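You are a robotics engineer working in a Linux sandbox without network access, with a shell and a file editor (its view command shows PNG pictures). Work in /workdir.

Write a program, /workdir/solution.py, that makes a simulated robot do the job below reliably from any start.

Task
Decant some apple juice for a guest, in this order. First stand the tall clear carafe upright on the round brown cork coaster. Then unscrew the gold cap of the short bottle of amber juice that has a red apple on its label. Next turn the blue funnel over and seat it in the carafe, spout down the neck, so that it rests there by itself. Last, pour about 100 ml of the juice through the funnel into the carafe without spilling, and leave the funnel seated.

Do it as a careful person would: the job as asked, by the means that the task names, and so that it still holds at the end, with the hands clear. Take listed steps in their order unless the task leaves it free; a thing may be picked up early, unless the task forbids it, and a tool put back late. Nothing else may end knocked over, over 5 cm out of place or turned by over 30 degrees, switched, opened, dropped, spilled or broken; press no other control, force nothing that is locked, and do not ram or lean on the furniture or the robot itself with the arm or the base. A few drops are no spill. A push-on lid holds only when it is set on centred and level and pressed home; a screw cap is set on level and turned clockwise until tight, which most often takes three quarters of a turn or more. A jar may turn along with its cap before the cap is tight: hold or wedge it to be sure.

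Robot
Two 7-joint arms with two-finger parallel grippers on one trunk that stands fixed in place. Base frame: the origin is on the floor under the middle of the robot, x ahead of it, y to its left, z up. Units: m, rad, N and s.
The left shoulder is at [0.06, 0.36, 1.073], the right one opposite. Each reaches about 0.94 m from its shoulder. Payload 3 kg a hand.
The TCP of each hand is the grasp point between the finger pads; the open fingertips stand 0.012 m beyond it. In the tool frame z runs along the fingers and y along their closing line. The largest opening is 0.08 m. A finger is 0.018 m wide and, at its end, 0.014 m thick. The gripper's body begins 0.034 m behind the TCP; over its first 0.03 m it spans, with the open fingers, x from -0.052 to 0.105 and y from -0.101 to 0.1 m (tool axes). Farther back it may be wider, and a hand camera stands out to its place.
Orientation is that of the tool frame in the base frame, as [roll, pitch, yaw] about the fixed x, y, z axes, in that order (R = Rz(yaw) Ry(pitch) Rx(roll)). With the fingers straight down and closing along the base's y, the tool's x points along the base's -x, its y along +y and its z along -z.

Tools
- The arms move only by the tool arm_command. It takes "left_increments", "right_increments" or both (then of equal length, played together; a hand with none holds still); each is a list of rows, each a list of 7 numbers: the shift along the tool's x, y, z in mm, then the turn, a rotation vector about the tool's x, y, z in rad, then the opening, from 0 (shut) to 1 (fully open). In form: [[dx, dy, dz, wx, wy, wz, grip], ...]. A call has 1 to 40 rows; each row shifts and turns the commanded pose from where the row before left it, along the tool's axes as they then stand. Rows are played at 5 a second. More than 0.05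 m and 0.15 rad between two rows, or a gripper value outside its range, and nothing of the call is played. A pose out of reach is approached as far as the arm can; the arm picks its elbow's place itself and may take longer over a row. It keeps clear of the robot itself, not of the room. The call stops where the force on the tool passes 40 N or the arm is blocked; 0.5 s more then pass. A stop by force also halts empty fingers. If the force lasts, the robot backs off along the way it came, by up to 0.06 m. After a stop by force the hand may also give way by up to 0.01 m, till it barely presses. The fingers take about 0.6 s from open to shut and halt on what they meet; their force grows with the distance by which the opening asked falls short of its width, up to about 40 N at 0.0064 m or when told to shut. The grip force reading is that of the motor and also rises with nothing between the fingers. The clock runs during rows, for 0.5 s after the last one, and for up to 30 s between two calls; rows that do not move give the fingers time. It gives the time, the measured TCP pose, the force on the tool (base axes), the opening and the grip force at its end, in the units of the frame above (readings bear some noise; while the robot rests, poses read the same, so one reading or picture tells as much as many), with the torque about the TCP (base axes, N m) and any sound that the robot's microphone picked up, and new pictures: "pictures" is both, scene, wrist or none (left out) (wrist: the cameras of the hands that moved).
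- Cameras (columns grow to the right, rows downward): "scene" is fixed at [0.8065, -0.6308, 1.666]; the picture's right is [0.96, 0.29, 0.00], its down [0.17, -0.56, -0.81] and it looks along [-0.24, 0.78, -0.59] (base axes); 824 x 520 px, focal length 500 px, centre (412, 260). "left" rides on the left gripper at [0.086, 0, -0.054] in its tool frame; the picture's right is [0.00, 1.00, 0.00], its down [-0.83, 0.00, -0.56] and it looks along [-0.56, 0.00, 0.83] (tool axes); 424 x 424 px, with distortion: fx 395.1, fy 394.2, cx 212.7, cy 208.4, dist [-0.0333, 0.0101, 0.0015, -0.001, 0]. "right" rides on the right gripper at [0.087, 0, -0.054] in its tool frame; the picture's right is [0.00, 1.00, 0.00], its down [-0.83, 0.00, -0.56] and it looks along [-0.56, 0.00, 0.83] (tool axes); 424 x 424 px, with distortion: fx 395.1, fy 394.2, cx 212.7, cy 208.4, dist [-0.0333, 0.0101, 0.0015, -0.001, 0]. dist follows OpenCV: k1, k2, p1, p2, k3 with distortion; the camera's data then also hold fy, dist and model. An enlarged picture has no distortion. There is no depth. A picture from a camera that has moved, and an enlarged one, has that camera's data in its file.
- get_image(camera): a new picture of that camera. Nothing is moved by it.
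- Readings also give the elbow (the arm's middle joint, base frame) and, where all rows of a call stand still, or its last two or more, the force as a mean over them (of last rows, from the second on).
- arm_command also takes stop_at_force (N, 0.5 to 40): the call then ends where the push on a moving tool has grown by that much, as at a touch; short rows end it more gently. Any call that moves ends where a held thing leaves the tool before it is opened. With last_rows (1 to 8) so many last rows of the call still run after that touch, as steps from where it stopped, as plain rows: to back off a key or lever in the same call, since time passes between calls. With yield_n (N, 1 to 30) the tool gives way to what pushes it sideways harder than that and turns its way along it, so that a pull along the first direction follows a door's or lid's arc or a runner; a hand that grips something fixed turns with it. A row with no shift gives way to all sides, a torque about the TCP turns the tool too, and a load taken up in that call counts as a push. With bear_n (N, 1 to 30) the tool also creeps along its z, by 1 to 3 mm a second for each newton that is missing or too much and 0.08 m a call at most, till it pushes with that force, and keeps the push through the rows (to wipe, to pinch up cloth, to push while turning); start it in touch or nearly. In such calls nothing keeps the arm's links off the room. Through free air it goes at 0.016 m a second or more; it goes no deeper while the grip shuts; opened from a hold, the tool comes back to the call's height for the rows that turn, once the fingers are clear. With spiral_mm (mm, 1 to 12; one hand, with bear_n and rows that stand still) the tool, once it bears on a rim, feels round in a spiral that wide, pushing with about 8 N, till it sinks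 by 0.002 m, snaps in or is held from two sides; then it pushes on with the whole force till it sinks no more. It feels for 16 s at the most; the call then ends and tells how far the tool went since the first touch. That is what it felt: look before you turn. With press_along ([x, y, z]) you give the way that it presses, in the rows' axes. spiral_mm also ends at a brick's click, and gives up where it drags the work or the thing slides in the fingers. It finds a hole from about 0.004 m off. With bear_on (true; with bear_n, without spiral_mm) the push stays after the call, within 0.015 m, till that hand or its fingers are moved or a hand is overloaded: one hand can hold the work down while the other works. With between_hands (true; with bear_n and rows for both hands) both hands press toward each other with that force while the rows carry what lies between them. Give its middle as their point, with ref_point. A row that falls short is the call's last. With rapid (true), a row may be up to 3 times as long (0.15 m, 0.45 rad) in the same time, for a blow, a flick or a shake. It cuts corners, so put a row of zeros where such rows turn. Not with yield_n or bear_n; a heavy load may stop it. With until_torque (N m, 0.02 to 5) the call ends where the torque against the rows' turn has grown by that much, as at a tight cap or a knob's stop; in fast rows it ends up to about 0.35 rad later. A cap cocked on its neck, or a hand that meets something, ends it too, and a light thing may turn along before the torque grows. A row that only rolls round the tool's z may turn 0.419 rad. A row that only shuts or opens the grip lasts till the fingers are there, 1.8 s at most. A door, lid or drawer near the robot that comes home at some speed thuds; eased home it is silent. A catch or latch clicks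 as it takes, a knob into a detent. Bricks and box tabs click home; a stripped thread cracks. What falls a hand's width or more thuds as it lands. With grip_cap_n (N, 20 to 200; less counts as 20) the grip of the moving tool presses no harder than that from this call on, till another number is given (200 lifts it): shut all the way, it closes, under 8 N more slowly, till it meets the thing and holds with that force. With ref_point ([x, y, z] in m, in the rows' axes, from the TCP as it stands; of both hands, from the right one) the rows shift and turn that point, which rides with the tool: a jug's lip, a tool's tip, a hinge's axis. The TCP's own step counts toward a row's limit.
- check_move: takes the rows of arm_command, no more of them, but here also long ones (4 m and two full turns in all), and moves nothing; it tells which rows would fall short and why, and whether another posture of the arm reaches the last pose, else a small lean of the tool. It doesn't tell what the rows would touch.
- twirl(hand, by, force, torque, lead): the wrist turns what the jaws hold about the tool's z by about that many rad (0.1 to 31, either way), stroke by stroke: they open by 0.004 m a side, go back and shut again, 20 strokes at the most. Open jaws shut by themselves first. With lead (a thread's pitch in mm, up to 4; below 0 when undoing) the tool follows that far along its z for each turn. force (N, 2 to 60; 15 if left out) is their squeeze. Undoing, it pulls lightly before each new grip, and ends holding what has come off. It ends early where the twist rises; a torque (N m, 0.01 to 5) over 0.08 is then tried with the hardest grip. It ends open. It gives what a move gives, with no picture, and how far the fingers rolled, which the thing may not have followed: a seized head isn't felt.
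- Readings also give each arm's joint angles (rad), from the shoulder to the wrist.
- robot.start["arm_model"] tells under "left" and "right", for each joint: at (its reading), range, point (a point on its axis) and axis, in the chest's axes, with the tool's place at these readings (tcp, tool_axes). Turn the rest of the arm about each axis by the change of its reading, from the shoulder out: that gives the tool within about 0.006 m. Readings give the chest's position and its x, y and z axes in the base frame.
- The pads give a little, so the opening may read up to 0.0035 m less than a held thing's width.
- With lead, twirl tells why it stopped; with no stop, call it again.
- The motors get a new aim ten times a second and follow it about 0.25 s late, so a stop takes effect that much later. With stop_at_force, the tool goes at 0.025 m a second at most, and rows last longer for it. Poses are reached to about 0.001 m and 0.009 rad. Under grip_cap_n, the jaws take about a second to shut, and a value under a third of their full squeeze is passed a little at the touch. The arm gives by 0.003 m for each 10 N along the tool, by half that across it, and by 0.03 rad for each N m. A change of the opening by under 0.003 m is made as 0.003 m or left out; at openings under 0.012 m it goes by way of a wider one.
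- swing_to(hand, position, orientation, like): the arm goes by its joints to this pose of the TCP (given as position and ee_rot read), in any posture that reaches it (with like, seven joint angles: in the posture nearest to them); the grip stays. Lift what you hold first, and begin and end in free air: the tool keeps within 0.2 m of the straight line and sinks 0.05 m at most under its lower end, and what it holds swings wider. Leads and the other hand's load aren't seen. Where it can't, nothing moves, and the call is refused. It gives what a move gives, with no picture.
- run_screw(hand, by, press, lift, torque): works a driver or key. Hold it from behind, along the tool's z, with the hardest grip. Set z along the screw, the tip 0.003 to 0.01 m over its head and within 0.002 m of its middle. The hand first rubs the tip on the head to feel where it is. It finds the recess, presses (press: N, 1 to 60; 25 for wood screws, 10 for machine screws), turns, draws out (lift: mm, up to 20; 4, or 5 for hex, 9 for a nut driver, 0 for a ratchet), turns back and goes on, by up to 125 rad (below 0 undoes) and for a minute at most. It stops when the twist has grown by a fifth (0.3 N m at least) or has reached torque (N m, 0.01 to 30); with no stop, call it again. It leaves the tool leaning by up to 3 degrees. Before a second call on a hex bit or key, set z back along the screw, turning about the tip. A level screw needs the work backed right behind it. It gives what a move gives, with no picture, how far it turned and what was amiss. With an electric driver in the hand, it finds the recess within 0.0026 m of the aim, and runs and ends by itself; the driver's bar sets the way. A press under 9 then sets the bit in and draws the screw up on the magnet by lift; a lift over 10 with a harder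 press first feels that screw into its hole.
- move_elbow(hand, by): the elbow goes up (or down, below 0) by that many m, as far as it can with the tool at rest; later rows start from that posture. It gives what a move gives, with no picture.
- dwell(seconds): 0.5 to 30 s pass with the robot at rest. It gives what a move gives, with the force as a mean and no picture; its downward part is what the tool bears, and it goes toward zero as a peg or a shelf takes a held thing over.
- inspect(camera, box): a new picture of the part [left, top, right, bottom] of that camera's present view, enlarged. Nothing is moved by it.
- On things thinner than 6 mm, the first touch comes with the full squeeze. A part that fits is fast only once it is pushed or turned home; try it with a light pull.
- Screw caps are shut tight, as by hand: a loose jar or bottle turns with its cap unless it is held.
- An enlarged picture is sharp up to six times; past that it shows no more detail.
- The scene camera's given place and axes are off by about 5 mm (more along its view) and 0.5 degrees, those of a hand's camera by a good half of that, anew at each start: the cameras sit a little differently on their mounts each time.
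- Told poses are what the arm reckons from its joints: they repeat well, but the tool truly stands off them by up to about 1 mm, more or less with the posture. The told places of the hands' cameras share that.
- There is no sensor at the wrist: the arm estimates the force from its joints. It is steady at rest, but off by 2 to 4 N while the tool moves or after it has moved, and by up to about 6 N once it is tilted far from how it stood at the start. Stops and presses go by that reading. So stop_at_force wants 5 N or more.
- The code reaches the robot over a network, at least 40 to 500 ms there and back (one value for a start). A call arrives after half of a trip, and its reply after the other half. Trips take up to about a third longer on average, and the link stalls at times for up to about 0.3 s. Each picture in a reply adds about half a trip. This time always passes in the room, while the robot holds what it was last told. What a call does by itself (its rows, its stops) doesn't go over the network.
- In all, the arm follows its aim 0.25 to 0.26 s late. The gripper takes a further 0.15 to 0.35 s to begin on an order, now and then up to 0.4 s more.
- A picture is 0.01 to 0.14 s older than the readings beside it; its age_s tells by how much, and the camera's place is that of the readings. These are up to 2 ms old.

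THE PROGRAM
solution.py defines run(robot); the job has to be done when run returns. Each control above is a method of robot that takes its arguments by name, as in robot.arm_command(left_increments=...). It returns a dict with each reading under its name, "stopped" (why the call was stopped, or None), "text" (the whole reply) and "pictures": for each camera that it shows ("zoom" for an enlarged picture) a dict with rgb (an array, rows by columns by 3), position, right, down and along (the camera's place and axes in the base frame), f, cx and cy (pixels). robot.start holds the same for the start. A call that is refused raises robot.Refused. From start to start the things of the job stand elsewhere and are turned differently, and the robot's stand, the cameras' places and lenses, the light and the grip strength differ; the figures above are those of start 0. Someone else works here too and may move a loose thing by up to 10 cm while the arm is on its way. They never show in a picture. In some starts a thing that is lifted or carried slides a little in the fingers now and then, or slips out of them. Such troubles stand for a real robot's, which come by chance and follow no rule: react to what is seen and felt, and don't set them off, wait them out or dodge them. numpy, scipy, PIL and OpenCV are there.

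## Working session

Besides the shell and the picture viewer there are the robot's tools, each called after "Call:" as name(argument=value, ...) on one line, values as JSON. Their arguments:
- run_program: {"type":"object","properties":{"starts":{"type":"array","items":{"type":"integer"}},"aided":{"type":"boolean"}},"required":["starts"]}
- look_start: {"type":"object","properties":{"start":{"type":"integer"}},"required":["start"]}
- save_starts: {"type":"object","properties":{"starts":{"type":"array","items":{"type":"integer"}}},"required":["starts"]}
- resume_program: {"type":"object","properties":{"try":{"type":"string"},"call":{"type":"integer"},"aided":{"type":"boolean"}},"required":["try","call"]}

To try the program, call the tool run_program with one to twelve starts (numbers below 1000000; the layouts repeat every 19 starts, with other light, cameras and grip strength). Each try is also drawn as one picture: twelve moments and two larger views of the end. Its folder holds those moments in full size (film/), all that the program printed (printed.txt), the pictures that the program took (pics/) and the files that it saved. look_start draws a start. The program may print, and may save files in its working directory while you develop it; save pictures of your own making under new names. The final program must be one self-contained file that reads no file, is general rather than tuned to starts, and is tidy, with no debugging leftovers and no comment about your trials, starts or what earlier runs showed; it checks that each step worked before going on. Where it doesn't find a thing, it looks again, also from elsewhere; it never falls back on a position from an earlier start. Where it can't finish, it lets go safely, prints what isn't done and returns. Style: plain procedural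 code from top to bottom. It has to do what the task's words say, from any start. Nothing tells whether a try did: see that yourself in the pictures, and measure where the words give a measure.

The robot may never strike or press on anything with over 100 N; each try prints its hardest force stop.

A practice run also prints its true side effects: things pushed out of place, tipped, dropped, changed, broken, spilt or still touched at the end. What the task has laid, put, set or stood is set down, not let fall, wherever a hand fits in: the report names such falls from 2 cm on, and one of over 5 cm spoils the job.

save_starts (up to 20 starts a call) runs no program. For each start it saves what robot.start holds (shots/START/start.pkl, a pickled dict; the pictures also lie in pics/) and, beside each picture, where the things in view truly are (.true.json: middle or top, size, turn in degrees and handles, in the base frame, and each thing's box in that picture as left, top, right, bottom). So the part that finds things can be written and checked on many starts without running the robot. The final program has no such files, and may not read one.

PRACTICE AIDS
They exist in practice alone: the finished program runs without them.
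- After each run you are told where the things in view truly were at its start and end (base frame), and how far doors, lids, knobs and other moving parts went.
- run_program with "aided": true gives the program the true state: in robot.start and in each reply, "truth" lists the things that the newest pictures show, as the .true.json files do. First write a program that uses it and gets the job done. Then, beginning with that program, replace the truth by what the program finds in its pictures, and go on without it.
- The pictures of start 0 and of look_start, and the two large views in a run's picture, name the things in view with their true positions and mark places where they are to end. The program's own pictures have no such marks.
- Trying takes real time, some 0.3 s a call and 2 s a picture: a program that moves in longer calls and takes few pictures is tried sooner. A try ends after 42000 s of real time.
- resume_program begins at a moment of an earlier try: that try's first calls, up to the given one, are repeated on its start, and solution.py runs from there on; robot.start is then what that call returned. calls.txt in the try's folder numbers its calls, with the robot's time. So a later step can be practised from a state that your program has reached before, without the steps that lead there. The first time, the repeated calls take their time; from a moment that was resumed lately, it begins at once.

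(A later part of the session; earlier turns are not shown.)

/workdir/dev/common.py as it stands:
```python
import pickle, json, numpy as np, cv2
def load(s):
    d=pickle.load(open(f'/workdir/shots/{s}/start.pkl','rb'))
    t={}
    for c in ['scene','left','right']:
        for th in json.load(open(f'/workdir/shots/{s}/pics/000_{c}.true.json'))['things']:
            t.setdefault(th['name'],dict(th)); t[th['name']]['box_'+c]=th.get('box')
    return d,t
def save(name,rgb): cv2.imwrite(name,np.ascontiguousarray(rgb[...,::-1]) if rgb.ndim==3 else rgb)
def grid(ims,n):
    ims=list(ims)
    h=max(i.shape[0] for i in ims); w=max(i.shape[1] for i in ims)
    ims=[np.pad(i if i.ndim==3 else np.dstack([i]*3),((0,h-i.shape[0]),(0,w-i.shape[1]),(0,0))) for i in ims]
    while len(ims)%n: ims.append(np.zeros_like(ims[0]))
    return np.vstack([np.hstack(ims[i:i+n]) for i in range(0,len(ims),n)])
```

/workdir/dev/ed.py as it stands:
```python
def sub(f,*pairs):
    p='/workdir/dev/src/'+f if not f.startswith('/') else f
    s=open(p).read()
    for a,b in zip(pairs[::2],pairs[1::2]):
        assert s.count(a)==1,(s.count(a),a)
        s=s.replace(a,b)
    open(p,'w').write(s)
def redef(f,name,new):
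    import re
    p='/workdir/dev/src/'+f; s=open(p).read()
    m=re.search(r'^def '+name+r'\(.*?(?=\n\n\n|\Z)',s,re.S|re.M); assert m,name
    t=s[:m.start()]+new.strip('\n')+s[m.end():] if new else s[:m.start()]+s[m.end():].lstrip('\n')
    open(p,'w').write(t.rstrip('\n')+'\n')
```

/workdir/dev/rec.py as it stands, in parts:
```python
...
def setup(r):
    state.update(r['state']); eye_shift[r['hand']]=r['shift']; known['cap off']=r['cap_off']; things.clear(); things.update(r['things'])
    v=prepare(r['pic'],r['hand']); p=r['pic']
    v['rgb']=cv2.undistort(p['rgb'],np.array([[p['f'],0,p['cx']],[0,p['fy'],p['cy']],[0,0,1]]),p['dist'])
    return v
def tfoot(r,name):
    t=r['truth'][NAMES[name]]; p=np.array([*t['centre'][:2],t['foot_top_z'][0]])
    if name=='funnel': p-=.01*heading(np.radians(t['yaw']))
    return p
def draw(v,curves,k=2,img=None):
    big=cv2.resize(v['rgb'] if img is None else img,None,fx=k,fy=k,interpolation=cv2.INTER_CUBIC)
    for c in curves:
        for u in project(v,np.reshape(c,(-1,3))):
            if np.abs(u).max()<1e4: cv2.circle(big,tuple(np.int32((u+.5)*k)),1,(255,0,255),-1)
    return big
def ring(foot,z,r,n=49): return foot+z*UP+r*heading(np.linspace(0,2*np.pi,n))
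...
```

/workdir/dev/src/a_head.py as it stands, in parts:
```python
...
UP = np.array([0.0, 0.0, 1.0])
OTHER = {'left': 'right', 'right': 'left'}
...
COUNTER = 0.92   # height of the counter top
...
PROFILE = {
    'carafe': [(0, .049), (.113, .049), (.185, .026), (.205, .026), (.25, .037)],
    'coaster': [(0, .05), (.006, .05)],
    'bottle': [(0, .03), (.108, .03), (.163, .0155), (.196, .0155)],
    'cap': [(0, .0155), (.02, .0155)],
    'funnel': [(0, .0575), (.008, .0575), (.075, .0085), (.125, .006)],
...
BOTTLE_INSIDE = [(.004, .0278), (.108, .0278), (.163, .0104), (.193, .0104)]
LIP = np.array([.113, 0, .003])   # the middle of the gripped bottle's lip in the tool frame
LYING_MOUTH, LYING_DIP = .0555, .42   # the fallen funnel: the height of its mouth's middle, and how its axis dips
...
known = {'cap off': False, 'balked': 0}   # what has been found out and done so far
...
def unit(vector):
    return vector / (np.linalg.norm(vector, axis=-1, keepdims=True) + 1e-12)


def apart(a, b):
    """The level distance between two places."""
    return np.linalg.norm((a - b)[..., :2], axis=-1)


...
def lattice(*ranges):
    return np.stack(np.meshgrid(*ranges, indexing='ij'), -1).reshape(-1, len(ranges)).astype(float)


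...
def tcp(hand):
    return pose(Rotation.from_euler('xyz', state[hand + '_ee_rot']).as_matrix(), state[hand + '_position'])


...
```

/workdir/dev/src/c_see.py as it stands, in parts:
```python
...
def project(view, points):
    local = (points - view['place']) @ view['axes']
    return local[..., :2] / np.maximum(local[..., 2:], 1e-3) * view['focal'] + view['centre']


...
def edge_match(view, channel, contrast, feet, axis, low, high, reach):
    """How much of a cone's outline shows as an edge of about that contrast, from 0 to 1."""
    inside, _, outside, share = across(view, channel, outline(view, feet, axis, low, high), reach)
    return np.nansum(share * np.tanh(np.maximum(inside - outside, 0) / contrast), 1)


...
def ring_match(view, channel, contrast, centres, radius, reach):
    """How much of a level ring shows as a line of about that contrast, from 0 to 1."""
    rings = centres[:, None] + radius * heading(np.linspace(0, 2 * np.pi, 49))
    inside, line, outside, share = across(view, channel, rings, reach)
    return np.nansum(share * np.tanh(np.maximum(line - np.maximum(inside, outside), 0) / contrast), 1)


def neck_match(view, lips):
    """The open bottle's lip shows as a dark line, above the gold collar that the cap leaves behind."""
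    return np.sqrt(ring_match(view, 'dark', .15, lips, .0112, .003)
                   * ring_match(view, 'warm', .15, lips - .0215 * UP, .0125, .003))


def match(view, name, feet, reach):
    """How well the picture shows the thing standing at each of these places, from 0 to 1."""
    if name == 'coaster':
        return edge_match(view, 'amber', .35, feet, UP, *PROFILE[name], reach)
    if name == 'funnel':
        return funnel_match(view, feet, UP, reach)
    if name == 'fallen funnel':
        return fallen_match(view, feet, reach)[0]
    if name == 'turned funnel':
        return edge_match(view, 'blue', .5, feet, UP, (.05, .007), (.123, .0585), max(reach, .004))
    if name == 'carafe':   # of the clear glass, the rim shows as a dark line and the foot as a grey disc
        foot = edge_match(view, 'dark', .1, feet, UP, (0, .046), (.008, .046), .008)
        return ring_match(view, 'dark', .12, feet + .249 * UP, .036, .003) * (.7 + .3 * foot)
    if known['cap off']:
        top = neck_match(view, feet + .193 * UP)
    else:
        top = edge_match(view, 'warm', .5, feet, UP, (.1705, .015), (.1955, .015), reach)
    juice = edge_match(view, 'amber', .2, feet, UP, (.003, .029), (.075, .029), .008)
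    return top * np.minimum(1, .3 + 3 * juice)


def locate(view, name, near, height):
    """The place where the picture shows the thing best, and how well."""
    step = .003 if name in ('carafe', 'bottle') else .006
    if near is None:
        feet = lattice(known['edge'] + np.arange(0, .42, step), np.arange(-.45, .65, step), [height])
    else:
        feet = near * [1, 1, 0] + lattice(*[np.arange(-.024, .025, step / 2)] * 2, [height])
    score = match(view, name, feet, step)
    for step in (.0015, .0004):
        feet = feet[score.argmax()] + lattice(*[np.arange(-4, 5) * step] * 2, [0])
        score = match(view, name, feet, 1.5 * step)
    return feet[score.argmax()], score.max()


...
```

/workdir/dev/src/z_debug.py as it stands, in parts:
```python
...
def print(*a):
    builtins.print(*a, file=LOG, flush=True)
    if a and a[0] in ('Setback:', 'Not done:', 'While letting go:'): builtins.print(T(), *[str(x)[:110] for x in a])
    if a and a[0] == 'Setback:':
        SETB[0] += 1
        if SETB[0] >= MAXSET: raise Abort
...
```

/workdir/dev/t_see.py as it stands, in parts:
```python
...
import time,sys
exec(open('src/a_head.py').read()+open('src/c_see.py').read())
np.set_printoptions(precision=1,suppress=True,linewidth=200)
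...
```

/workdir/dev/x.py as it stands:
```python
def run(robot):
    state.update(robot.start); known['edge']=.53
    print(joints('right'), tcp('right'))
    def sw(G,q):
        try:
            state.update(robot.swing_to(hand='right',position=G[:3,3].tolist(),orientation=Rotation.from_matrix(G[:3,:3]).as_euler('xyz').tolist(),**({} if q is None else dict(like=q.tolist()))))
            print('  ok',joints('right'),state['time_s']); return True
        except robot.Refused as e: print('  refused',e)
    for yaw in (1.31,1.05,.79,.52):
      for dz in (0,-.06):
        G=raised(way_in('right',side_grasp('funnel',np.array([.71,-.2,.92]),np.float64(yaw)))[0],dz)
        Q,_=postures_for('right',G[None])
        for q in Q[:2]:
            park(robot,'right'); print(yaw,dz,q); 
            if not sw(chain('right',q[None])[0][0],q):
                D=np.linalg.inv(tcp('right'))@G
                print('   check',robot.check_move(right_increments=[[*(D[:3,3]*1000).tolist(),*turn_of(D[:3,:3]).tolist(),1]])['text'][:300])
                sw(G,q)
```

```bash
cd /workdir/dev; cat > t20.py <<'E'
from rec import *
import os
data=[]
for d in sorted(glob.glob('/workdir/runs/02[13]_start*/rec.pkl')):
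    R=pickle.load(open(d,'rb'))
    for i,r in enumerate(R):
        if 'bottle' in r['asked'] and r['cap_off'] and 'apple juice bottle' in r['truth']:
            v=setup(r); f=tfoot(r,'bottle')
            dist=np.linalg.norm(v['place']-(f+.193*UP))
            if dist<.3: data.append((d.split('/')[-2],i,r))
pickle.dump(data,open('close.pkl','wb'))
tiles=[]
for n,i,r in data:
    v=setup(r); f=tfoot(r,'bottle'); f[2]=COUNTER
    g,s=locate(v,'bottle',r['things']['bottle'],COUNTER)
    px=project(v,f+.193*UP)
    print(n,i,'d %.3f'%np.linalg.norm(v['place']-(f+.193*UP)),'h %.3f'%(v['place'][2]-COUNTER-.193),px.round(),'err',((g-f)[:2]*1000).round(1),'%.2f'%s, 'prior',((r['things']['bottle']-f)[:2]*1000).round(1))
    if len(tiles)<12 and (np.linalg.norm(g-f)>.008 or len(tiles)%3==0): tiles.append(cv2.resize(draw(v,[ring(g,.193,.0112),ring(g,.1715,.0125)]),(424,424)))
while len(tiles)%4: tiles.append(tiles[0]*0)
cv2.imwrite('o.png',np.vstack([np.hstack(tiles[i:i+4]) for i in range(0,len(tiles),4)])[...,::-1])
E
python3 t20.py | cut -c1-110 | awk 'NR<=75'
```

```text
023_start0 26 d 0.177 h 0.054 [207.  92.] err [-2.9 -1.6] 0.62 prior [-1.4 -0.1]
023_start0 27 d 0.133 h 0.029 [206.  51.] err [-1.  -3.1] 0.37 prior [-2.9 -1.6]
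023_start0 32 d 0.177 h 0.054 [205.  92.] err [-3.4 -2.1] 0.58 prior [-1.9 -1. ]
023_start0 33 d 0.133 h 0.029 [206.  51.] err [-19.2 -15.2] 0.32 prior [-3.4 -2.1]
023_start0 37 d 0.178 h 0.055 [209.  93.] err [-2.3 -2. ] 0.57 prior [-1.9 -0.9]
023_start0 38 d 0.132 h 0.029 [210.  52.] err [-23.7   4. ] 0.29 prior [-2.3 -2. ]
023_start0 42 d 0.176 h 0.054 [208.  92.] err [-2.7 -1.7] 0.57 prior [-1.6 -0.9]
023_start0 43 d 0.133 h 0.029 [210.  53.] err [-18.5 -15.6] 0.29 prior [-2.7 -1.7]
023_start1 26 d 0.179 h 0.055 [214.  93.] err [-1.2  0.9] 0.67 prior [-0.4 -1. ]
023_start1 27 d 0.132 h 0.028 [218.  49.] err [6.6 5. ] 0.31 prior [-1.2  0.9]
023_start1 29 d 0.126 h 0.029 [223.  57.] err [23.5  0.6] 0.39 prior [5.6 1. ]
023_start10 25 d 0.174 h 0.048 [218.  78.] err [-2.5  0.7] 0.68 prior [-3.2 -0.8]
023_start10 26 d 0.129 h 0.022 [219.  31.] err [ 3.9 -3. ] 0.35 prior [-2.5  0.7]
023_start10 28 d 0.124 h 0.023 [218.  37.] err [24.3  7.6] 0.22 prior [ 2.9 -1. ]
023_start12 21 d 0.175 h 0.049 [211.  80.] err [-1.8  0.3] 0.60 prior [-2.2 -3.8]
023_start12 22 d 0.127 h 0.024 [225.  36.] err [0.1 1. ] 0.41 prior [-1.8  0.3]
023_start12 24 d 0.125 h 0.023 [225.  37.] err [-2.2  0.6] 0.31 prior [0.1 1. ]
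023_start13 21 d 0.172 h 0.049 [207.  83.] err [-4.6 -1.4] 0.49 prior [-0.4 -0.2]
023_start13 22 d 0.130 h 0.024 [207.  37.] err [-4.2  0.1] 0.46 prior [-4.6 -1.4]
023_start13 24 d 0.130 h 0.024 [208.  35.] err [-5.7 -1.3] 0.39 prior [-4.2 -0.9]
023_start13 29 d 0.171 h 0.048 [210.  81.] err [-3.8 -2.5] 0.52 prior [-0.4 -0.2]
023_start13 30 d 0.130 h 0.024 [208.  35.] err [-0.8  1.2] 0.40 prior [-3.8 -2.5]
023_start13 32 d 0.127 h 0.023 [209.  37.] err [-1.8  1.3] 0.40 prior [-1.8  0.2]
023_start16 21 d 0.180 h 0.052 [223.  83.] err [-1.4 -1.5] 0.64 prior [-1.4  1.9]
023_start16 22 d 0.135 h 0.029 [210.  47.] err [ 0.4 -3.7] 0.34 prior [-1.4 -1.5]
023_start16 24 d 0.136 h 0.028 [213.  48.] err [-19.2 -14.2] 0.30 prior [-1.6 -0.7]
023_start16 29 d 0.181 h 0.053 [216.  88.] err [ 0.3 -3.7] 0.62 prior [-1.6  1.2]
023_start16 30 d 0.133 h 0.027 [204.  46.] err [0.3 0.1] 0.34 prior [ 0.3 -3.7]
023_start16 32 d 0.134 h 0.027 [215.  47.] err [-19.8 -12.7] 0.31 prior [-0.7  0.1]
023_start16 37 d 0.182 h 0.053 [218.  84.] err [-1.4 -3. ] 0.66 prior [-2.9  1.9]
023_start16 38 d 0.136 h 0.027 [206.  44.] err [-0.6 -0.4] 0.35 prior [-1.4 -3. ]
023_start16 40 d 0.134 h 0.028 [217.  48.] err [-4.  -0.9] 0.33 prior [-0.6  0.6]
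023_start17 25 d 0.170 h 0.052 [212.  95.] err [ 0.  -0.2] 0.65 prior [3.4 1.3]
023_start17 26 d 0.129 h 0.027 [210.  50.] err [ 8.3 -5.9] 0.33 prior [ 0.  -0.2]
023_start17 28 d 0.130 h 0.026 [236.  47.] err [-21.    0.5] 0.30 prior [-0.7  9.1]
023_start17 33 d 0.170 h 0.052 [213.  93.] err [-0.3 -1.8] 0.62 prior [3.4 0.5]
023_start17 34 d 0.129 h 0.027 [202.  46.] err [-19.8  -1.8] 0.32 prior [-0.3 -1.8]
023_start17 38 d 0.172 h 0.052 [209.  91.] err [ 0.4 -1.4] 0.58 prior [3.8 0.1]
023_start17 39 d 0.128 h 0.027 [201.  46.] err [-17.3  13.2] 0.30 prior [ 0.4 -1.4]
023_start17 43 d 0.170 h 0.052 [209.  94.] err [ 0.  -1.9] 0.62 prior [3.7 0.4]
023_start17 44 d 0.129 h 0.027 [198.  48.] err [-19.5  -1.9] 0.28 prior [ 0.  -1.9]
023_start17 48 d 0.170 h 0.052 [210.  93.] err [-0.3 -0.7] 0.60 prior [3.4 0. ]
023_start17 49 d 0.129 h 0.027 [204.  50.] err [-17.6  12. ] 0.29 prior [-0.3 -0.7]
023_start18 21 d 0.174 h 0.049 [207.  82.] err [-0.5 -1. ] 0.66 prior [ 0.2 -1. ]
023_start18 22 d 0.130 h 0.024 [202.  37.] err [-0.1 -1.7] 0.41 prior [-0.5 -1. ]
023_start18 24 d 0.130 h 0.024 [204.  35.] err [-0.9 -2.3] 0.28 prior [-0.1 -0.7]
023_start4 25 d 0.178 h 0.055 [216.  96.] err [1.6 1.9] 0.67 prior [-3.2  2.3]
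023_start4 26 d 0.129 h 0.030 [204.  59.] err [2.8 2.3] 0.47 prior [1.6 1.9]
023_start4 28 d 0.128 h 0.031 [197.  63.] err [2.4 3.1] 0.47 prior [2.8 2.3]
023_start6 25 d 0.178 h 0.051 [214.  82.] err [-3.3 -1.9] 0.65 prior [-0.3 -1.5]
023_start6 26 d 0.133 h 0.025 [217.  35.] err [-3.4 -2.7] 0.41 prior [-3.3 -1.9]
023_start6 31 d 0.177 h 0.050 [215.  83.] err [-3.6 -1.6] 0.65 prior [-0.9 -1.2]
023_start6 32 d 0.136 h 0.026 [222.  39.] err [-1.8  2.2] 0.40 prior [-3.6 -1.6]
023_start6 34 d 0.131 h 0.025 [224.  41.] err [-3.1 -2.2] 0.42 prior [-0.8  1.2]
023_start6 39 d 0.178 h 0.051 [211.  83.] err [-2.4 -0.4] 0.62 prior [-0.5 -1.5]
023_start6 40 d 0.132 h 0.025 [218.  37.] err [ 0.2 -0.7] 0.43 prior [-2.4 -0.4]
023_start6 44 d 0.178 h 0.051 [210.  81.] err [-1.4  0.2] 0.62 prior [-0.7 -1.3]
023_start6 45 d 0.132 h 0.025 [222.  38.] err [ 0.1 -2.5] 0.43 prior [-1.4  0.2]
023_start6 47 d 0.131 h 0.026 [251.  44.] err [-1.2 -2.5] 0.50 prior [-1.9  9.5]
```

View /workdir/dev/o.png

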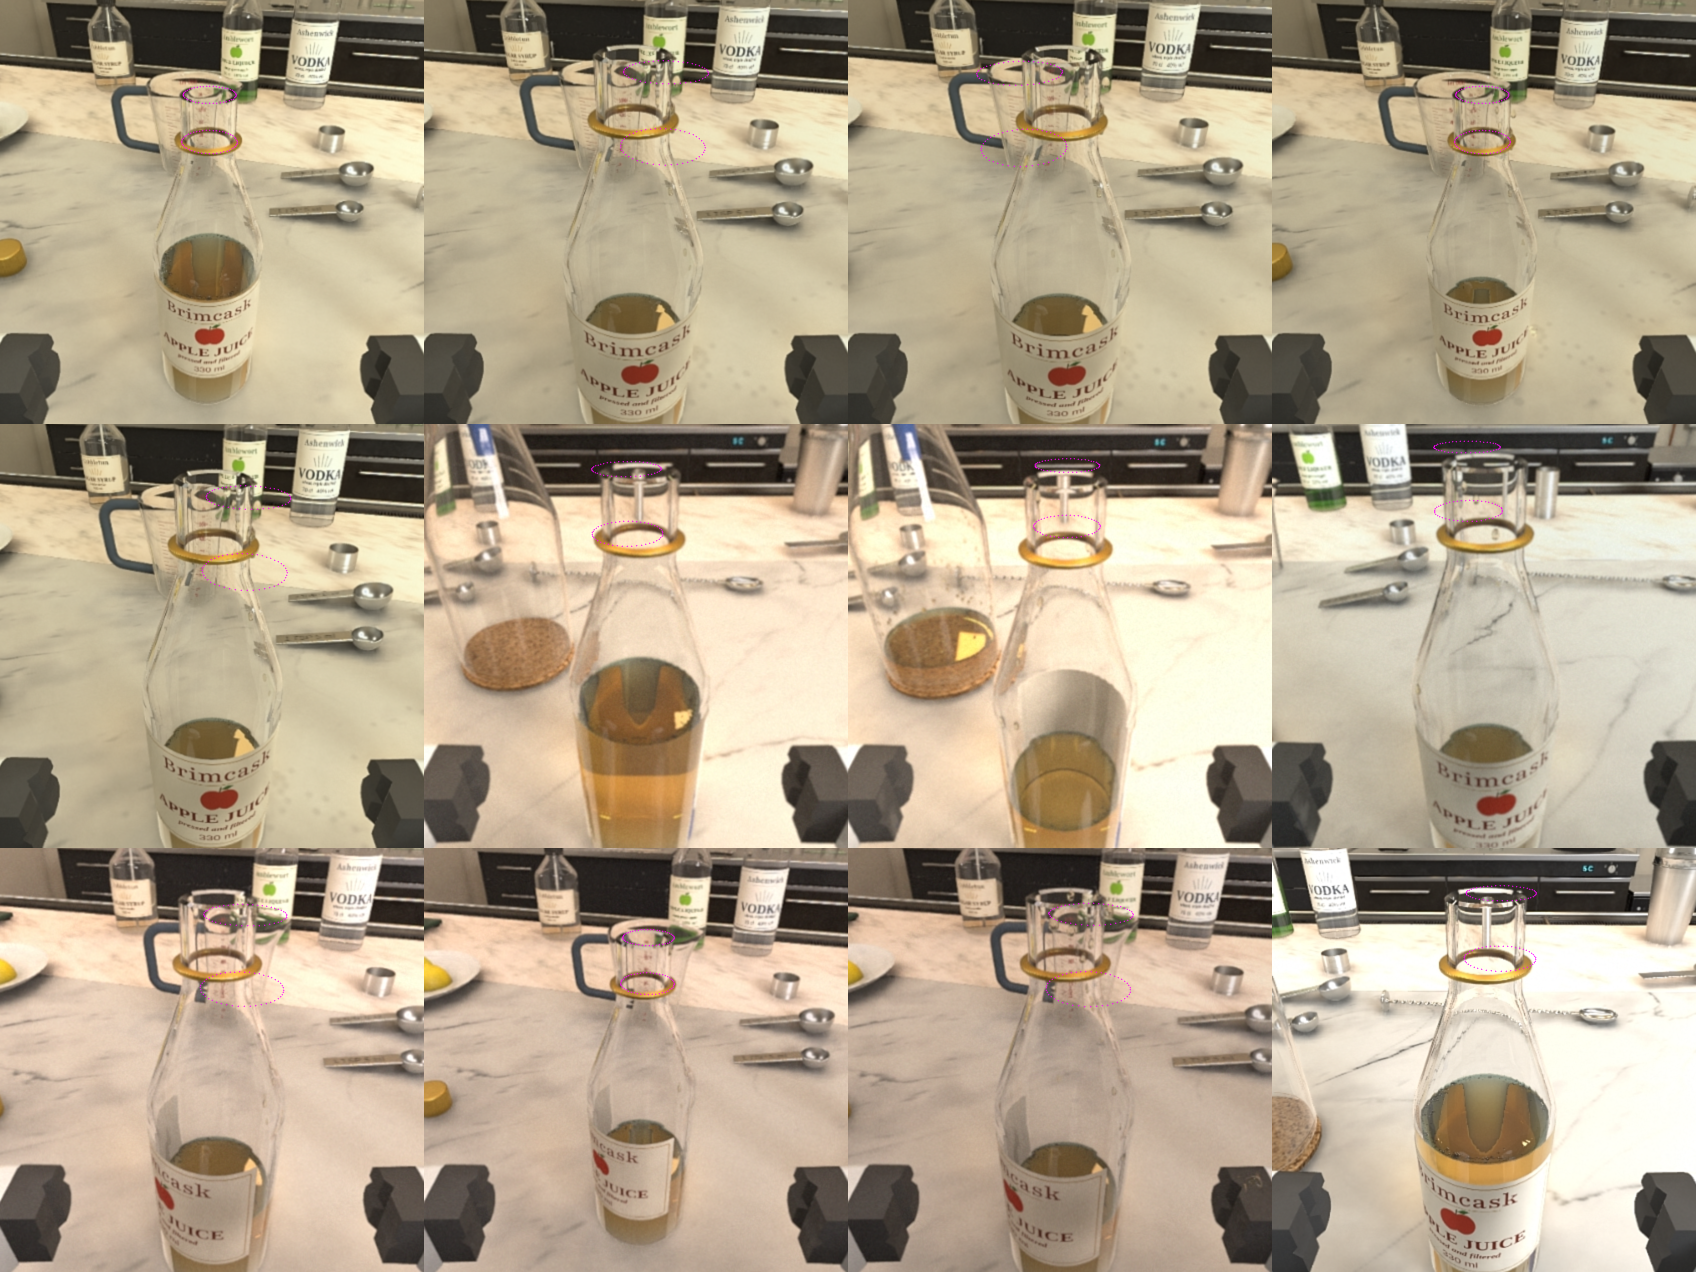

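```bash
cd /workdir/dev; cat > t21.py <<'E'
from rec import *
import rec
data=pickle.load(open('close.pkl','rb'))
vs=[]
for n,i,r in data:
    v=setup(r); f=tfoot(r,'bottle'); f[2]=COUNTER; vs.append((n,i,v,f,r['things']['bottle']))
def trial(tag,fn):
    rec.neck_match=fn; E=[];S=[];D=[]
    for n,i,v,f,p in vs:
        g,s=rec.locate(v,'bottle',p,COUNTER); a=unit((f-v['place'])*[1,1,0]); e=(g-f)*1000
        E.append([e@a,e@np.cross(UP,a)]);S.append(s);D.append(np.linalg.norm(v['place']-f-.193*UP))
    E,S,D=map(np.array,(E,S,D))
    for m in (D<.15,D>.15): print(tag,'mean',E[m].mean(0).round(1),'sd',E[m].std(0).round(1),'max',np.abs(E[m]).max(0).round(1),'score %.2f %.2f'%(S[m].min(),S[m].mean()))
known['cap off']=True
for z0,z1,r in [(-.024,-.019,.0165),(-.023,-.020,.016),(-.0235,-.021,.016),(-.023,-.020,.0155),(-.024,-.021,.0155)]:
    trial((z0,z1,r),lambda view,lips: edge_match(view,'warm',.3,lips,UP,(z0,r),(z1,r),.0015))
E
python3 t21.py
```

```text
(-0.024, -0.019, 0.0165) mean [ 5.5 -0.2] sd [2.2 1. ] max [9.8 2.9] score 0.22 0.47
(-0.024, -0.019, 0.0165) mean [ 3.7 -0.2] sd [1.4 0.9] max [6.9 1.6] score 0.50 0.52
(-0.023, -0.02, 0.016) mean [ 0.2 -0.2] sd [1.9 0.9] max [3.9 2. ] score 0.24 0.56
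(-0.023, -0.02, 0.016) mean [-0.1 -0.3] sd [1.5 0.8] max [3.  1.5] score 0.59 0.64
(-0.0235, -0.021, 0.016) mean [ 1.2 -0.2] sd [1.9 0.9] max [5.2 2.3] score 0.28 0.65
(-0.0235, -0.021, 0.016) mean [ 0.8 -0.2] sd [1.5 0.8] max [3.9 1.5] score 0.65 0.71
(-0.023, -0.02, 0.0155) mean [-0.6 -0.2] sd [1.8 0.9] max [3.6 2.4] score 0.28 0.62
(-0.023, -0.02, 0.0155) mean [-0.8 -0.3] sd [1.6 0.8] max [2.6 1.5] score 0.64 0.70
(-0.024, -0.021, 0.0155) mean [ 1.6 -0.2] sd [1.9 0.9] max [5.5 2.3] score 0.30 0.65
(-0.024, -0.021, 0.0155) mean [ 1.3 -0.3] sd [1.5 0.8] max [4.4 1.5] score 0.66 0.72
```

```bash
cd /workdir/dev; cat t4.py; cat > t22.py <<'E'
from rec import *
import rec
out=[]
for d in sorted(glob.glob('/workdir/runs/023_start*/rec.pkl')+glob.glob('/workdir/runs/01[6-9]_start*/rec.pkl'))[int(sys.argv[1])::2]:
    R=pickle.load(open(d,'rb')); k=0
    for i,r in enumerate(R):
        if 'bottle' in r['asked'] and r['cap_off'] and 'apple juice bottle' in r['truth']:
            v=setup(r); f=tfoot(r,'bottle')
            if abs(f[2]-COUNTER)>.005: continue
            k+=1
            if k>9: break
            f[2]=COUNTER; px=project(v,f+.17*UP)
            if not (5<px.min() and px.max()<419): continue
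            feet=lattice(np.arange(.48,.92,.003),np.arange(-.45,.65,.003),[COUNTER]); p=project(v,feet+.17*UP); feet=feet[(p.min(1)>0)&(p.max(1)<424)]
            def feats(feet,reach):
                lips=feet+.193*UP
                return np.column_stack([edge_match(v,'warm',.3,lips,UP,(-.0232,.0158),(-.0208,.0158),reach),edge_match(v,'amber',.3,lips,UP,(-.0232,.0158),(-.0208,.0158),reach),ring_match(v,'dark',.15,lips,.0112,.003),ring_match(v,'warm',.15,lips-.0215*UP,.0125,.003),edge_match(v,'amber',.2,feet,UP,(.003,.029),(.075,.029),.008)])
            A=feats(feet,.003); keep=np.unique(np.concatenate([np.argsort(s)[-400:] for s in (A[:,0],A[:,0]*A[:,2],A[:,0]*A[:,4],A[:,2]*A[:,3],A[:,0]*A[:,2]*A[:,4],A[:,0]*A[:,3],-apart(feet,f))]))
            out.append((d.split('/')[-2],i,np.linalg.norm(v['place']-f-.193*UP),apart(feet[keep],f),A[keep]))
pickle.dump(out,open(f'feat{sys.argv[1]}.pkl','wb'))
E
python3 t22.py 0 & python3 t22.py 1; wait; cat > t23.py <<'E'
import pickle,numpy as np
D=pickle.load(open('feat0.pkl','rb'))+pickle.load(open('feat1.pkl','rb')); print(len(D))
J=lambda j,b=.3:np.minimum(1,b+3*j)
F={'old':lambda c,a,l,r,j:np.sqrt(l*r)*J(j),'collar':lambda c,a,l,r,j:c*J(j),'amber':lambda c,a,l,r,j:a*J(j),'c*l':lambda c,a,l,r,j:np.sqrt(c*l)*J(j),'c*l .6':lambda c,a,l,r,j:np.sqrt(c*l)*J(j,.6),
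'c*J(l)':lambda c,a,l,r,j:c*J(j,.6)*np.minimum(1,.5+1.5*l),'a*J(l)':lambda c,a,l,r,j:a*J(j,.6)*np.minimum(1,.5+1.5*l),'c*J(l)J(r)':lambda c,a,l,r,j:c*J(j,.6)*np.minimum(1,.5+1.5*np.sqrt(l*r)),'c*J.5':lambda c,a,l,r,j:c*J(j,.5)*np.minimum(1,.4+2*np.sqrt(l*r))}
for k,f in F.items():
    T=np.array([(d,f(*A.T)[e<.009].max(),f(*A.T)[e>.03].max()) for n,i,d,e,A in D])
    for m in (T[:,0]<.15,(T[:,0]>.15)&(T[:,0]<.3),T[:,0]>.3):
        t=T[m]; print('%-11s'%k,m.sum(),'true',np.percentile(t[:,1],[0,5,50]).round(2),'false',np.percentile(t[:,2],[50,95,100]).round(2),'wrong',(t[:,2]>t[:,1]).sum())
E
python3 t23.py
```

```text
from rec import *
import rec
U=pickle.load(open('U.pkl','rb'))
name=sys.argv[1]
V=[]
for r in U:
    if name not in r['asked'] or (name=='bottle' and not r['cap_off']): continue
    v=setup(r); f=tfoot(r,name); V.append((r,v,f))
for CC in eval(sys.argv[2]):
  rec.CC=CC; T=[];Fa=[]
  for r,v,f in V:
    known['cap off']=r['cap_off']
    foot,s=locate(v,name,f,f[2])
    step=.003 if name in('carafe','bottle') else .006
    feet=lattice(.5+np.arange(0,.45,step),np.arange(-.45,.65,step),[COUNTER]); feet=feet[apart(feet,f)>.03]
    u=project(v,feet+PROFILE[name][-1][0]*.7*UP); feet=feet[(np.abs(u-212)<260).all(1)]
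    m=match(v,name,feet,step); b=feet[m.argmax()]
    b,fs=locate(v,name,b,COUNTER)
    if apart(b,f)<.02: fs=m.max()
    T.append(s);Fa.append(fs)
  print(CC,'true',np.int32(np.sort(T)*100)); print('   false',np.int32(np.sort(Fa)*100)[-25:])
148
old         34 true [0.14 0.21 0.36] false [0.17 0.26 0.29] wrong 0
old         20 true [0.38 0.45 0.57] false [0.18 0.24 0.27] wrong 0
old         94 true [0.07 0.2  0.53] false [0.08 0.13 0.2 ] wrong 2
collar      34 true [0.35 0.53 0.82] false [0.27 0.52 0.64] wrong 0
collar      20 true [0.62 0.71 0.81] false [0.4  0.72 0.85] wrong 1
collar      94 true [0.36 0.46 0.66] false [0.48 0.7  0.9 ] wrong 15
amber       34 true [0.35 0.51 0.81] false [0.27 0.43 0.48] wrong 0
amber       20 true [0.62 0.66 0.79] false [0.38 0.52 0.52] wrong 0
amber       94 true [0.33 0.39 0.65] false [0.47 0.58 0.92] wrong 11
c*l         34 true [0.16 0.27 0.42] false [0.23 0.29 0.31] wrong 1
c*l         20 true [0.42 0.43 0.57] false [0.23 0.42 0.42] wrong 0
c*l         94 true [0.18 0.25 0.65] false [0.2  0.27 0.3 ] wrong 3
c*l .6      34 true [0.27 0.35 0.43] false [0.26 0.34 0.36] wrong 0
c*l .6      20 true [0.42 0.43 0.57] false [0.28 0.43 0.47] wrong 0
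c*l .6      94 true [0.18 0.25 0.65] false [0.24 0.29 0.34] wrong 5
c*J(l)      34 true [0.43 0.51 0.64] false [0.23 0.41 0.46] wrong 0
c*J(l)      20 true [0.52 0.64 0.79] false [0.36 0.71 0.73] wrong 1
c*J(l)      94 true [0.23 0.33 0.66] false [0.32 0.43 0.56] wrong 8
a*J(l)      34 true [0.42 0.52 0.62] false [0.23 0.39 0.43] wrong 0
a*J(l)      20 true [0.5  0.63 0.76] false [0.32 0.51 0.51] wrong 0
a*J(l)      94 true [0.18 0.29 0.65] false [0.31 0.4  0.57] wrong 6
c*J(l)J(r)  34 true [0.58 0.66 0.77] false [0.24 0.42 0.52] wrong 0
c*J(l)J(r)  20 true [0.62 0.71 0.81] false [0.35 0.64 0.65] wrong 1
c*J(l)J(r)  94 true [0.27 0.33 0.66] false [0.31 0.42 0.47] wrong 8
c*J.5       34 true [0.52 0.64 0.78] false [0.22 0.34 0.5 ] wrong 0
c*J.5       20 true [0.62 0.71 0.81] false [0.28 0.57 0.62] wrong 0
c*J.5       94 true [0.24 0.31 0.66] false [0.24 0.32 0.39] wrong 5
```

```bash
cd /workdir/dev; cat > e1.py <<'E'
from ed import *
redef('c_see.py','neck_match','''
def neck_match(view, lips):
    """From afar the open bottle's lip and the gold collar under it show as lines; close by, the collar is clearer."""
    lines = np.sqrt(ring_match(view, 'dark', .15, lips, .0112, .003)
                    * ring_match(view, 'warm', .15, lips - .0215 * UP, .0125, .003))
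    collar = edge_match(view, 'amber', .3, lips, UP, *COLLAR, .002)
    return np.where(np.linalg.norm(lips - view['place'], axis=1) < .25, collar, lines)
''')
sub('c_see.py',"np.minimum(1, .3 + 3 * juice)","np.minimum(1, .4 + 3 * juice)",
"""np.arange(-.45, .65, step), [height])
""","""np.arange(-.45, .65, step), [height])
        off_centre = np.abs(project(view, feet + .8 * PROFILE[name][-1][0] * UP) / view['centre'] - 1).max(1)
        feet = feet[off_centre <= max(1.2, off_centre.min())]
""",
"    score = match(view, name, feet, step)\n    for","    score = np.concatenate([match(view, name, part, step) for part in np.array_split(feet, 1 + len(feet) // 2000)])\n    for")
sub('a_head.py',"LIP = np","COLLAR = (-.0232, .0158), (-.0208, .0158)   # the ring that the cap leaves behind, from the lip\nLIP = np")
E
python3 e1.py; python3 t20.py | awk '{print $0}' | sed 's/.*err//' | awk '{printf "%s | ", $0; if (NR%3==0) print ""}' | cut -c1-150 | head -22
cat > t24.py <<'E'
from rec import *
tiles=[]
for d in sorted(glob.glob('/workdir/runs/01[5-9]_start*/rec.pkl')):
    R=pickle.load(open(d,'rb'))
    for i,r in enumerate(R[:-1]):
        if 'lip' in r['asked'] and R[i+1]['hand']==r['hand'] and not R[i+1]['asked']:
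            o=[]
            for q in (r,R[i+1]):
                v=setup(q); hand=OTHER[q['hand']]
                tool, lips = tcp(hand), LIP + lattice(np.arange(-.06, .01, .0007), [0], np.arange(-.02, .02, .0007))
                for ch,c in (('warm',.2),('amber',.3)):
                    s=edge_match(v,ch,c,lips@tool[:3,:3].T+tool[:3,3],tool[:3,0],*COLLAR,.002); o.append((((lips[s.argmax()]-LIP)[::2]*1000).round(1),round(s.max(),2)))
            print(d.split('/')[-2],i,*o)
            c=project(v,(tool@[*LIP,1])[:3]).astype(int).clip(80,344); tiles.append(cv2.resize(v['rgb'][c[1]-80:c[1]+80,c[0]-80:c[0]+80],(280,280)))
while len(tiles)%6: tiles.append(tiles[0]*0)
cv2.imwrite('o.png',np.vstack([np.hstack(tiles[i:i+6]) for i in range(0,len(tiles),6)])[...,::-1])
E
python3 t24.py | sed 's/array//g; s/np.float64//g'
```

```text
 [-1.4 -0.5] 0.76 prior [-1.4 -0.1] |  [-1.4 -1.6] 0.78 prior [-2.9 -1.6] |  [-1.1 -1.8] 0.76 prior [-1.9 -1. ] | 
 [-1.5 -0.6] 0.60 prior [-3.4 -2.1] |  [-1.2 -1.7] 0.76 prior [-1.9 -0.9] |  [-1.6 -0.9] 0.61 prior [-2.3 -2. ] | 
 [-1.2 -1.3] 0.75 prior [-1.6 -0.9] |  [-1.2 -0.9] 0.62 prior [-2.7 -1.7] |  [0.  0.9] 0.81 prior [-0.4 -1. ] | 
 [1.  1.3] 0.84 prior [-1.2  0.9] |  [1.1 1.8] 0.86 prior [5.6 1. ] |  [-0.2  0.7] 0.80 prior [-3.2 -0.8] | 
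 [0.9 0.7] 0.80 prior [-2.5  0.7] |  [0.3 0.1] 0.43 prior [ 2.9 -1. ] |  [0.4 0.7] 0.74 prior [-2.2 -3.8] | 
 [0.8 0.3] 0.78 prior [-1.8  0.3] |  [0.5 0.2] 0.68 prior [0.1 1. ] |  [-1.5 -1. ] 0.79 prior [-0.4 -0.2] | 
 [-2.  -0.3] 0.81 prior [-4.6 -1.4] |  [-2.7 -0.5] 0.80 prior [-4.2 -0.9] |  [-1.9 -0.9] 0.76 prior [-0.4 -0.2] | 
 [-1.9 -1. ] 0.82 prior [-3.8 -2.5] |  [-0.3  0.6] 0.75 prior [-1.8  0.2] |  [-1.4 -1.1] 0.76 prior [-1.4  1.9] | 
 [-1.  -1.1] 0.78 prior [-1.4 -1.5] |  [-1.2 -1.4] 0.78 prior [-1.6 -0.7] |  [-1.2 -1.8] 0.77 prior [-1.6  1.2] | 
 [-2.  -1.5] 0.77 prior [ 0.3 -3.7] |  [-1.9 -0.3] 0.75 prior [-0.7  0.1] |  [-2.2 -1.1] 0.75 prior [-2.9  1.9] | 
 [-2.6 -0.8] 0.78 prior [-1.4 -3. ] |  [-2.1 -0.9] 0.72 prior [-0.6  0.6] |  [ 0.8 -1. ] 0.84 prior [3.4 1.3] | 
 [ 1.9 -1.3] 0.87 prior [ 0.  -0.2] |  [ 1.5 -0.6] 0.51 prior [-0.7  9.1] |  [ 1.5 -1.4] 0.85 prior [3.4 0.5] | 
 [ 3.1 -3. ] 0.58 prior [-0.3 -1.8] |  [ 1.5 -1. ] 0.81 prior [3.8 0.1] |  [ 2.2 -2.5] 0.62 prior [ 0.4 -1.4] | 
 [ 1.8 -1.9] 0.84 prior [3.7 0.4] |  [ 2.3 -2.3] 0.57 prior [ 0.  -1.9] |  [ 1.5 -0.7] 0.84 prior [3.4 0. ] | 
 [ 3.1 -2.6] 0.59 prior [-0.3 -0.7] |  [0.2 0.1] 0.74 prior [ 0.2 -1. ] |  [ 0.3 -0.3] 0.82 prior [-0.5 -1. ] | 
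 [-0.1 -0.3] 0.64 prior [-0.1 -0.7] |  [2.4 1.9] 0.76 prior [-3.2  2.3] |  [2.7 1.9] 0.82 prior [1.6 1.9] | 
 [3.2 1.9] 0.81 prior [2.8 2.3] |  [-2.2 -0.7] 0.82 prior [-0.3 -1.5] |  [-2.2 -0.8] 0.83 prior [-3.3 -1.9] | 
 [-2.  -0.1] 0.81 prior [-0.9 -1.2] |  [-2.1 -0.1] 0.80 prior [-3.6 -1.6] |  [-1.9 -0.3] 0.81 prior [-0.8  1.2] | 
 [-2.4 -0.4] 0.81 prior [-0.5 -1.5] |  [-2.4 -0. ] 0.85 prior [-2.4 -0.4] |  [-1.8 -0.2] 0.81 prior [-0.7 -1.3] | 
 [-2.5 -0.2] 0.83 prior [-1.4  0.2] |  [-2.3 -0.2] 0.84 prior [-1.9  9.5] | 
018_start10 24 (([ 3. , -4.6]), (0.75)) (([ 3. , -4.6]), (0.52)) (([ 7.9, -6.7]), (0.6)) (([ 7.9, -6. ]), (0.43))
018_start11 25 (([-2.6, -1.1]), (0.83)) (([-2.6, -1.1]), (0.6)) (([-15.9,   3.8]), (0.66)) (([-16.6,   3.8]), (0.54))
018_start3 24 (([-5.4,  5.9]), (0.82)) (([-5.4,  5.9]), (0.63)) (([ 3. , -3.9]), (0.59)) (([ 3.7, -3.9]), (0.52))
018_start4 24 (([-0.5, -8.1]), (0.83)) (([-0.5, -8.1]), (0.61)) (([ 2.3, -6. ]), (0.6)) (([-60. ,   9.4]), (0.44))
018_start6 24 (([-3.3,  1.7]), (0.74)) (([-3.3,  3.1]), (0.47)) (([-15.2,  16.4]), (0.76)) (([-16.6,  18.5]), (0.65))
018_start7 24 (([3. , 3.1]), (0.76)) (([3. , 4.5]), (0.51)) (([-7.5, 10.1]), (0.84)) (([-8.9, 12.2]), (0.73))
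018_start8 24 (([ 0.2, -2.5]), (0.85)) (([ 0.2, -3.2]), (0.74)) (([-10.3,   6.6]), (0.69)) (([-10.3,   6.6]), (0.54))
```

View /workdir/dev/o.png

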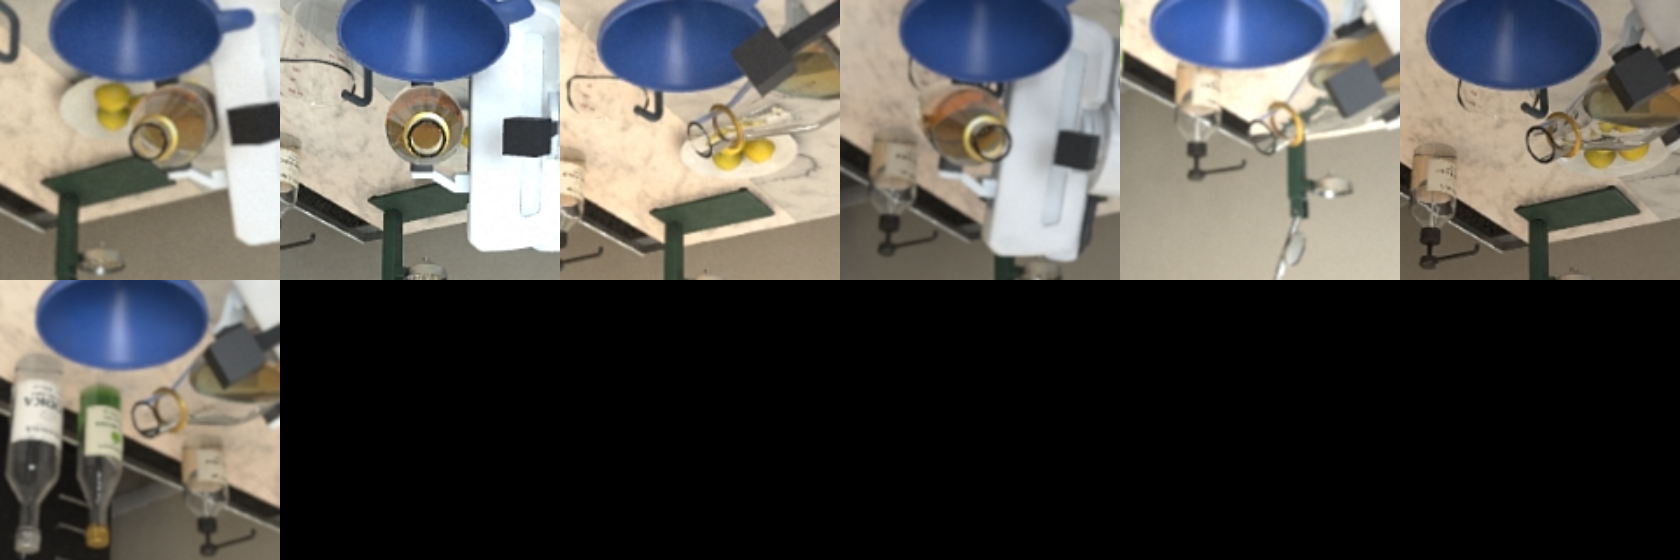

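```bash
cd /workdir/dev; cat > t24.py <<'E'
from rec import *
def find_lip(view, hand, guess, sway):
    tool = tcp(hand)
    shifts = lattice(np.arange(-.06, .01, .001), (-.002, 0, .002), np.arange(-sway, sway, .001))
    score = edge_match(view, 'warm', .2, (guess + shifts) @ tool[:3,:3].T+tool[:3,3], tool[:3, 0], *COLLAR, .002) - 2 * np.abs(shifts[:, 0])
    return guess + shifts[score.argmax()], score.max()
f=lambda l,s,g=LIP:'%s %.2f'%(((l-g)*1000).round().astype(int),s)
for d in sorted(glob.glob('/workdir/runs/0[12]?_start*/rec.pkl')):
    R=pickle.load(open(d,'rb'))
    for i,r in enumerate(R[:-1]):
        if 'lip' in r.get('asked',[]):
            v=setup(r); hand=OTHER[r['hand']]; l,s=find_lip(v,hand,LIP,.02); o=[f(l,s)]
            if R[i+1]['hand']==r['hand'] and not R[i+1]['asked']:
                v=setup(R[i+1]); o+=[f(*find_lip(v,hand,l+[k,0,0],.004),l+[k,0,0]) for k in (0,.03,.045)]
            print(d.split('/')[-2],i,' | '.join(o))
E
python3 t24.py; grep -n "left the tool" -B6 -A3 ../runs/018_start0/log.txt ../runs/023_start3/log.txt | cut -c1-230; grep -n "" ../runs/018_start0/calls.txt | sed -n 90,100p | cut -c1-200
```

```text
018_start10 24 [ 4  2 -5] 0.74 | [ 0 -2 -1] 0.60 | [-14   0  -4] 0.58 | [-29   0  -4] 0.55
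018_start11 25 [-2  2 -1] 0.83 | [ 0 -2  3] 0.55 | [0 2 0] 0.59 | [-14   2   0] 0.56
018_start3 24 [-4  2  3] 0.81 | [1 2 3] 0.61 | [-29   2   3] 0.55 | [-44   2   3] 0.52
018_start4 24 [ 0  2 -8] 0.83 | [ 2 -2  2] 0.60 | [-25  -2   3] 0.55 | [-40  -2   3] 0.52
018_start6 24 [-4 -2  3] 0.74 | [-3  2  3] 0.75 | [-33   2   3] 0.69 | [-48   2   3] 0.66
018_start7 24 [ 2 -2  5] 0.76 | [-8  2  3] 0.82 | [-38   2   3] 0.76 | [-53   2   3] 0.73
018_start8 24 [ 0  0 -2] 0.84 | [-5  0  3] 0.66 | [-35   0   3] 0.60 | [-50   0   3] 0.57
023_start0 28 [-45   2  -2] 0.62
023_start1 28 [-1 -2  2] 0.75
023_start10 27 [ 0  2 -6] 0.93
023_start12 23 [-2  2  1] 0.72
023_start13 23 [ 0 -2  3] 0.85
023_start13 31 [-18   2  17] 0.73
023_start16 23 [-4 -2  4] 0.84
023_start16 31 [-3 -2  3] 0.83
023_start16 39 [-3 -2  6] 0.82
023_start17 27 [  3   2 -13] 0.81
023_start18 23 [-1 -2  7] 0.82
023_start4 27 [ 0 -2 -5] 0.82
023_start6 27 [-47   2   0] 0.69
023_start6 33 [-1  2 -4] 0.78
023_start6 46 [-2  2 -2] 0.78
../runs/018_start0/log.txt-50- 201.8 notice carafe [13, 14] [0.6  0.58 0.6  0.58 0.68] [0.726 0.085 0.926] err [-2.9  0.1]
../runs/018_start0/log.txt-51- 221.5 plan right take the funnel [(0.76, -0.15, 1.02, 45), (0.71, -0.21, 1.42, 59)] [ 0.2 -0.2 -0.1  1.9  1.7  0.7  1.4]
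../runs/018_start0/log.txt-52- 224.3    truth apple juice bottle cap [0.644, -0.102, 1.107] -> [0.742, -0.352, 0.93] tilt 0
../runs/018_start0/log.txt-53- 224.3 notice funnel [15] [0.41 0.41] [ 0.766 -0.149  0.92 ] err [ 1.1 11.1]
../runs/018_start0/log.txt-54- 225.9 notice funnel [16] [0.26 0.26] [ 0.768 -0.148  0.92 ] err [ 2.7 12.3]
../runs/018_start0/log.txt-55- 230.4 grip right funnel 0.0162 [-1.8, -5.0, 0.3]
../runs/018_start0/log.txt:56: 237.4   >> right stopped in row 33 (right hand): the held thing left the tool; the comm ['heard: thud'] to go [ 0.   0.3 -0.1] at [ 0.76  -0.123  1.125] F [-1.5, -3.7, 0.5] w 0.0
../runs/018_start0/log.txt:57:Setback: stopped in row 33 (right hand): the held thing left the tool; the commanded pose is now the measured one
../runs/018_start0/log.txt-58- 239.2   >> right  ['heard: thud'] to go [ 0.1 -0.2  0. ] at [ 0.76  -0.123  1.125] F [-1.7, -4.2, 1.0] w 0.0795
../runs/018_start0/log.txt-59- 239.2 end; real 351 s edge 0.582 {'left': array([0.001, 0.001, 0.002]), 'right': array([-0.008, -0.   ,  0.006])}
--
../runs/023_start3/log.txt-60- 232.3 notice carafe [16, 17] [0.78 0.56 0.78 0.56 0.83] [0.661 0.139 0.926] err [-2.2  0.1]
../runs/023_start3/log.txt-61- 259.1 plan right take the funnel [(0.71, -0.15, 1.02, 45), (0.65, -0.21, 1.42, 59)] [ 0.3 -0.3 -0.1  2.   1.7  0.6  1.4]
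../runs/023_start3/log.txt-62- 262.0 notice funnel [18] [0.44 0.44] [ 0.718 -0.147  0.92 ] err [ 3.1 12.6]
../runs/023_start3/log.txt-63- 263.8 notice funnel [19] [0.3 0.3] [ 0.721 -0.146  0.92 ] err [ 5.7 14.1]
../runs/023_start3/log.txt-64- 272.7 grip right funnel 0.0171 [1.0, -0.8, -1.1]
../runs/023_start3/log.txt-65- 276.4 plan left get a view [(0.61, 0.0, 1.36, -51), (0.61, 0.0, 1.36, -51)] [ 0.5 -0.3  0.   1.6  0.2  1.4 -0.4]
../runs/023_start3/log.txt:66: 283.1   >> right stopped in row 16 (right hand): the held thing left the tool; the comm ['heard: thud'] to go [0.5 0.6 0.2] at [ 0.706 -0.123  1.125] F [1.4, 0.8, -0.7] w 0.0046
../runs/023_start3/log.txt:67:Setback: stopped in row 16 (right hand): the held thing left the tool; the commanded pose is now the measured one
../runs/023_start3/log.txt-68- 284.8 plan left draw back [(0.48, 0.09, 1.43, -51), (0.48, 0.09, 1.43, -51)] [ 0.5  0.2  0.1  1.2  0.1  1.3 -0.4]
../runs/023_start3/log.txt-69- 291.4 plan right draw back [(0.67, -0.19, 1.42, 60), (0.67, -0.19, 1.42, 60)] [ 0.3  0.2 -0.1  2.   2.1  1.1 -0.3]
../runs/023_start3/log.txt-70- 300.7    truth funnel [0.715, -0.16, 0.982] -> [0.994, -0.223, 0.949] tilt 113
90:90 225.9 s arm_command
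91:91 226.0 s get_image
92:92 228.6 s arm_command
93:93 230.4 s arm_command
94:94 237.4 s arm_command
95:95 239.2 s arm_command
96:96 239.3 s check_move
```

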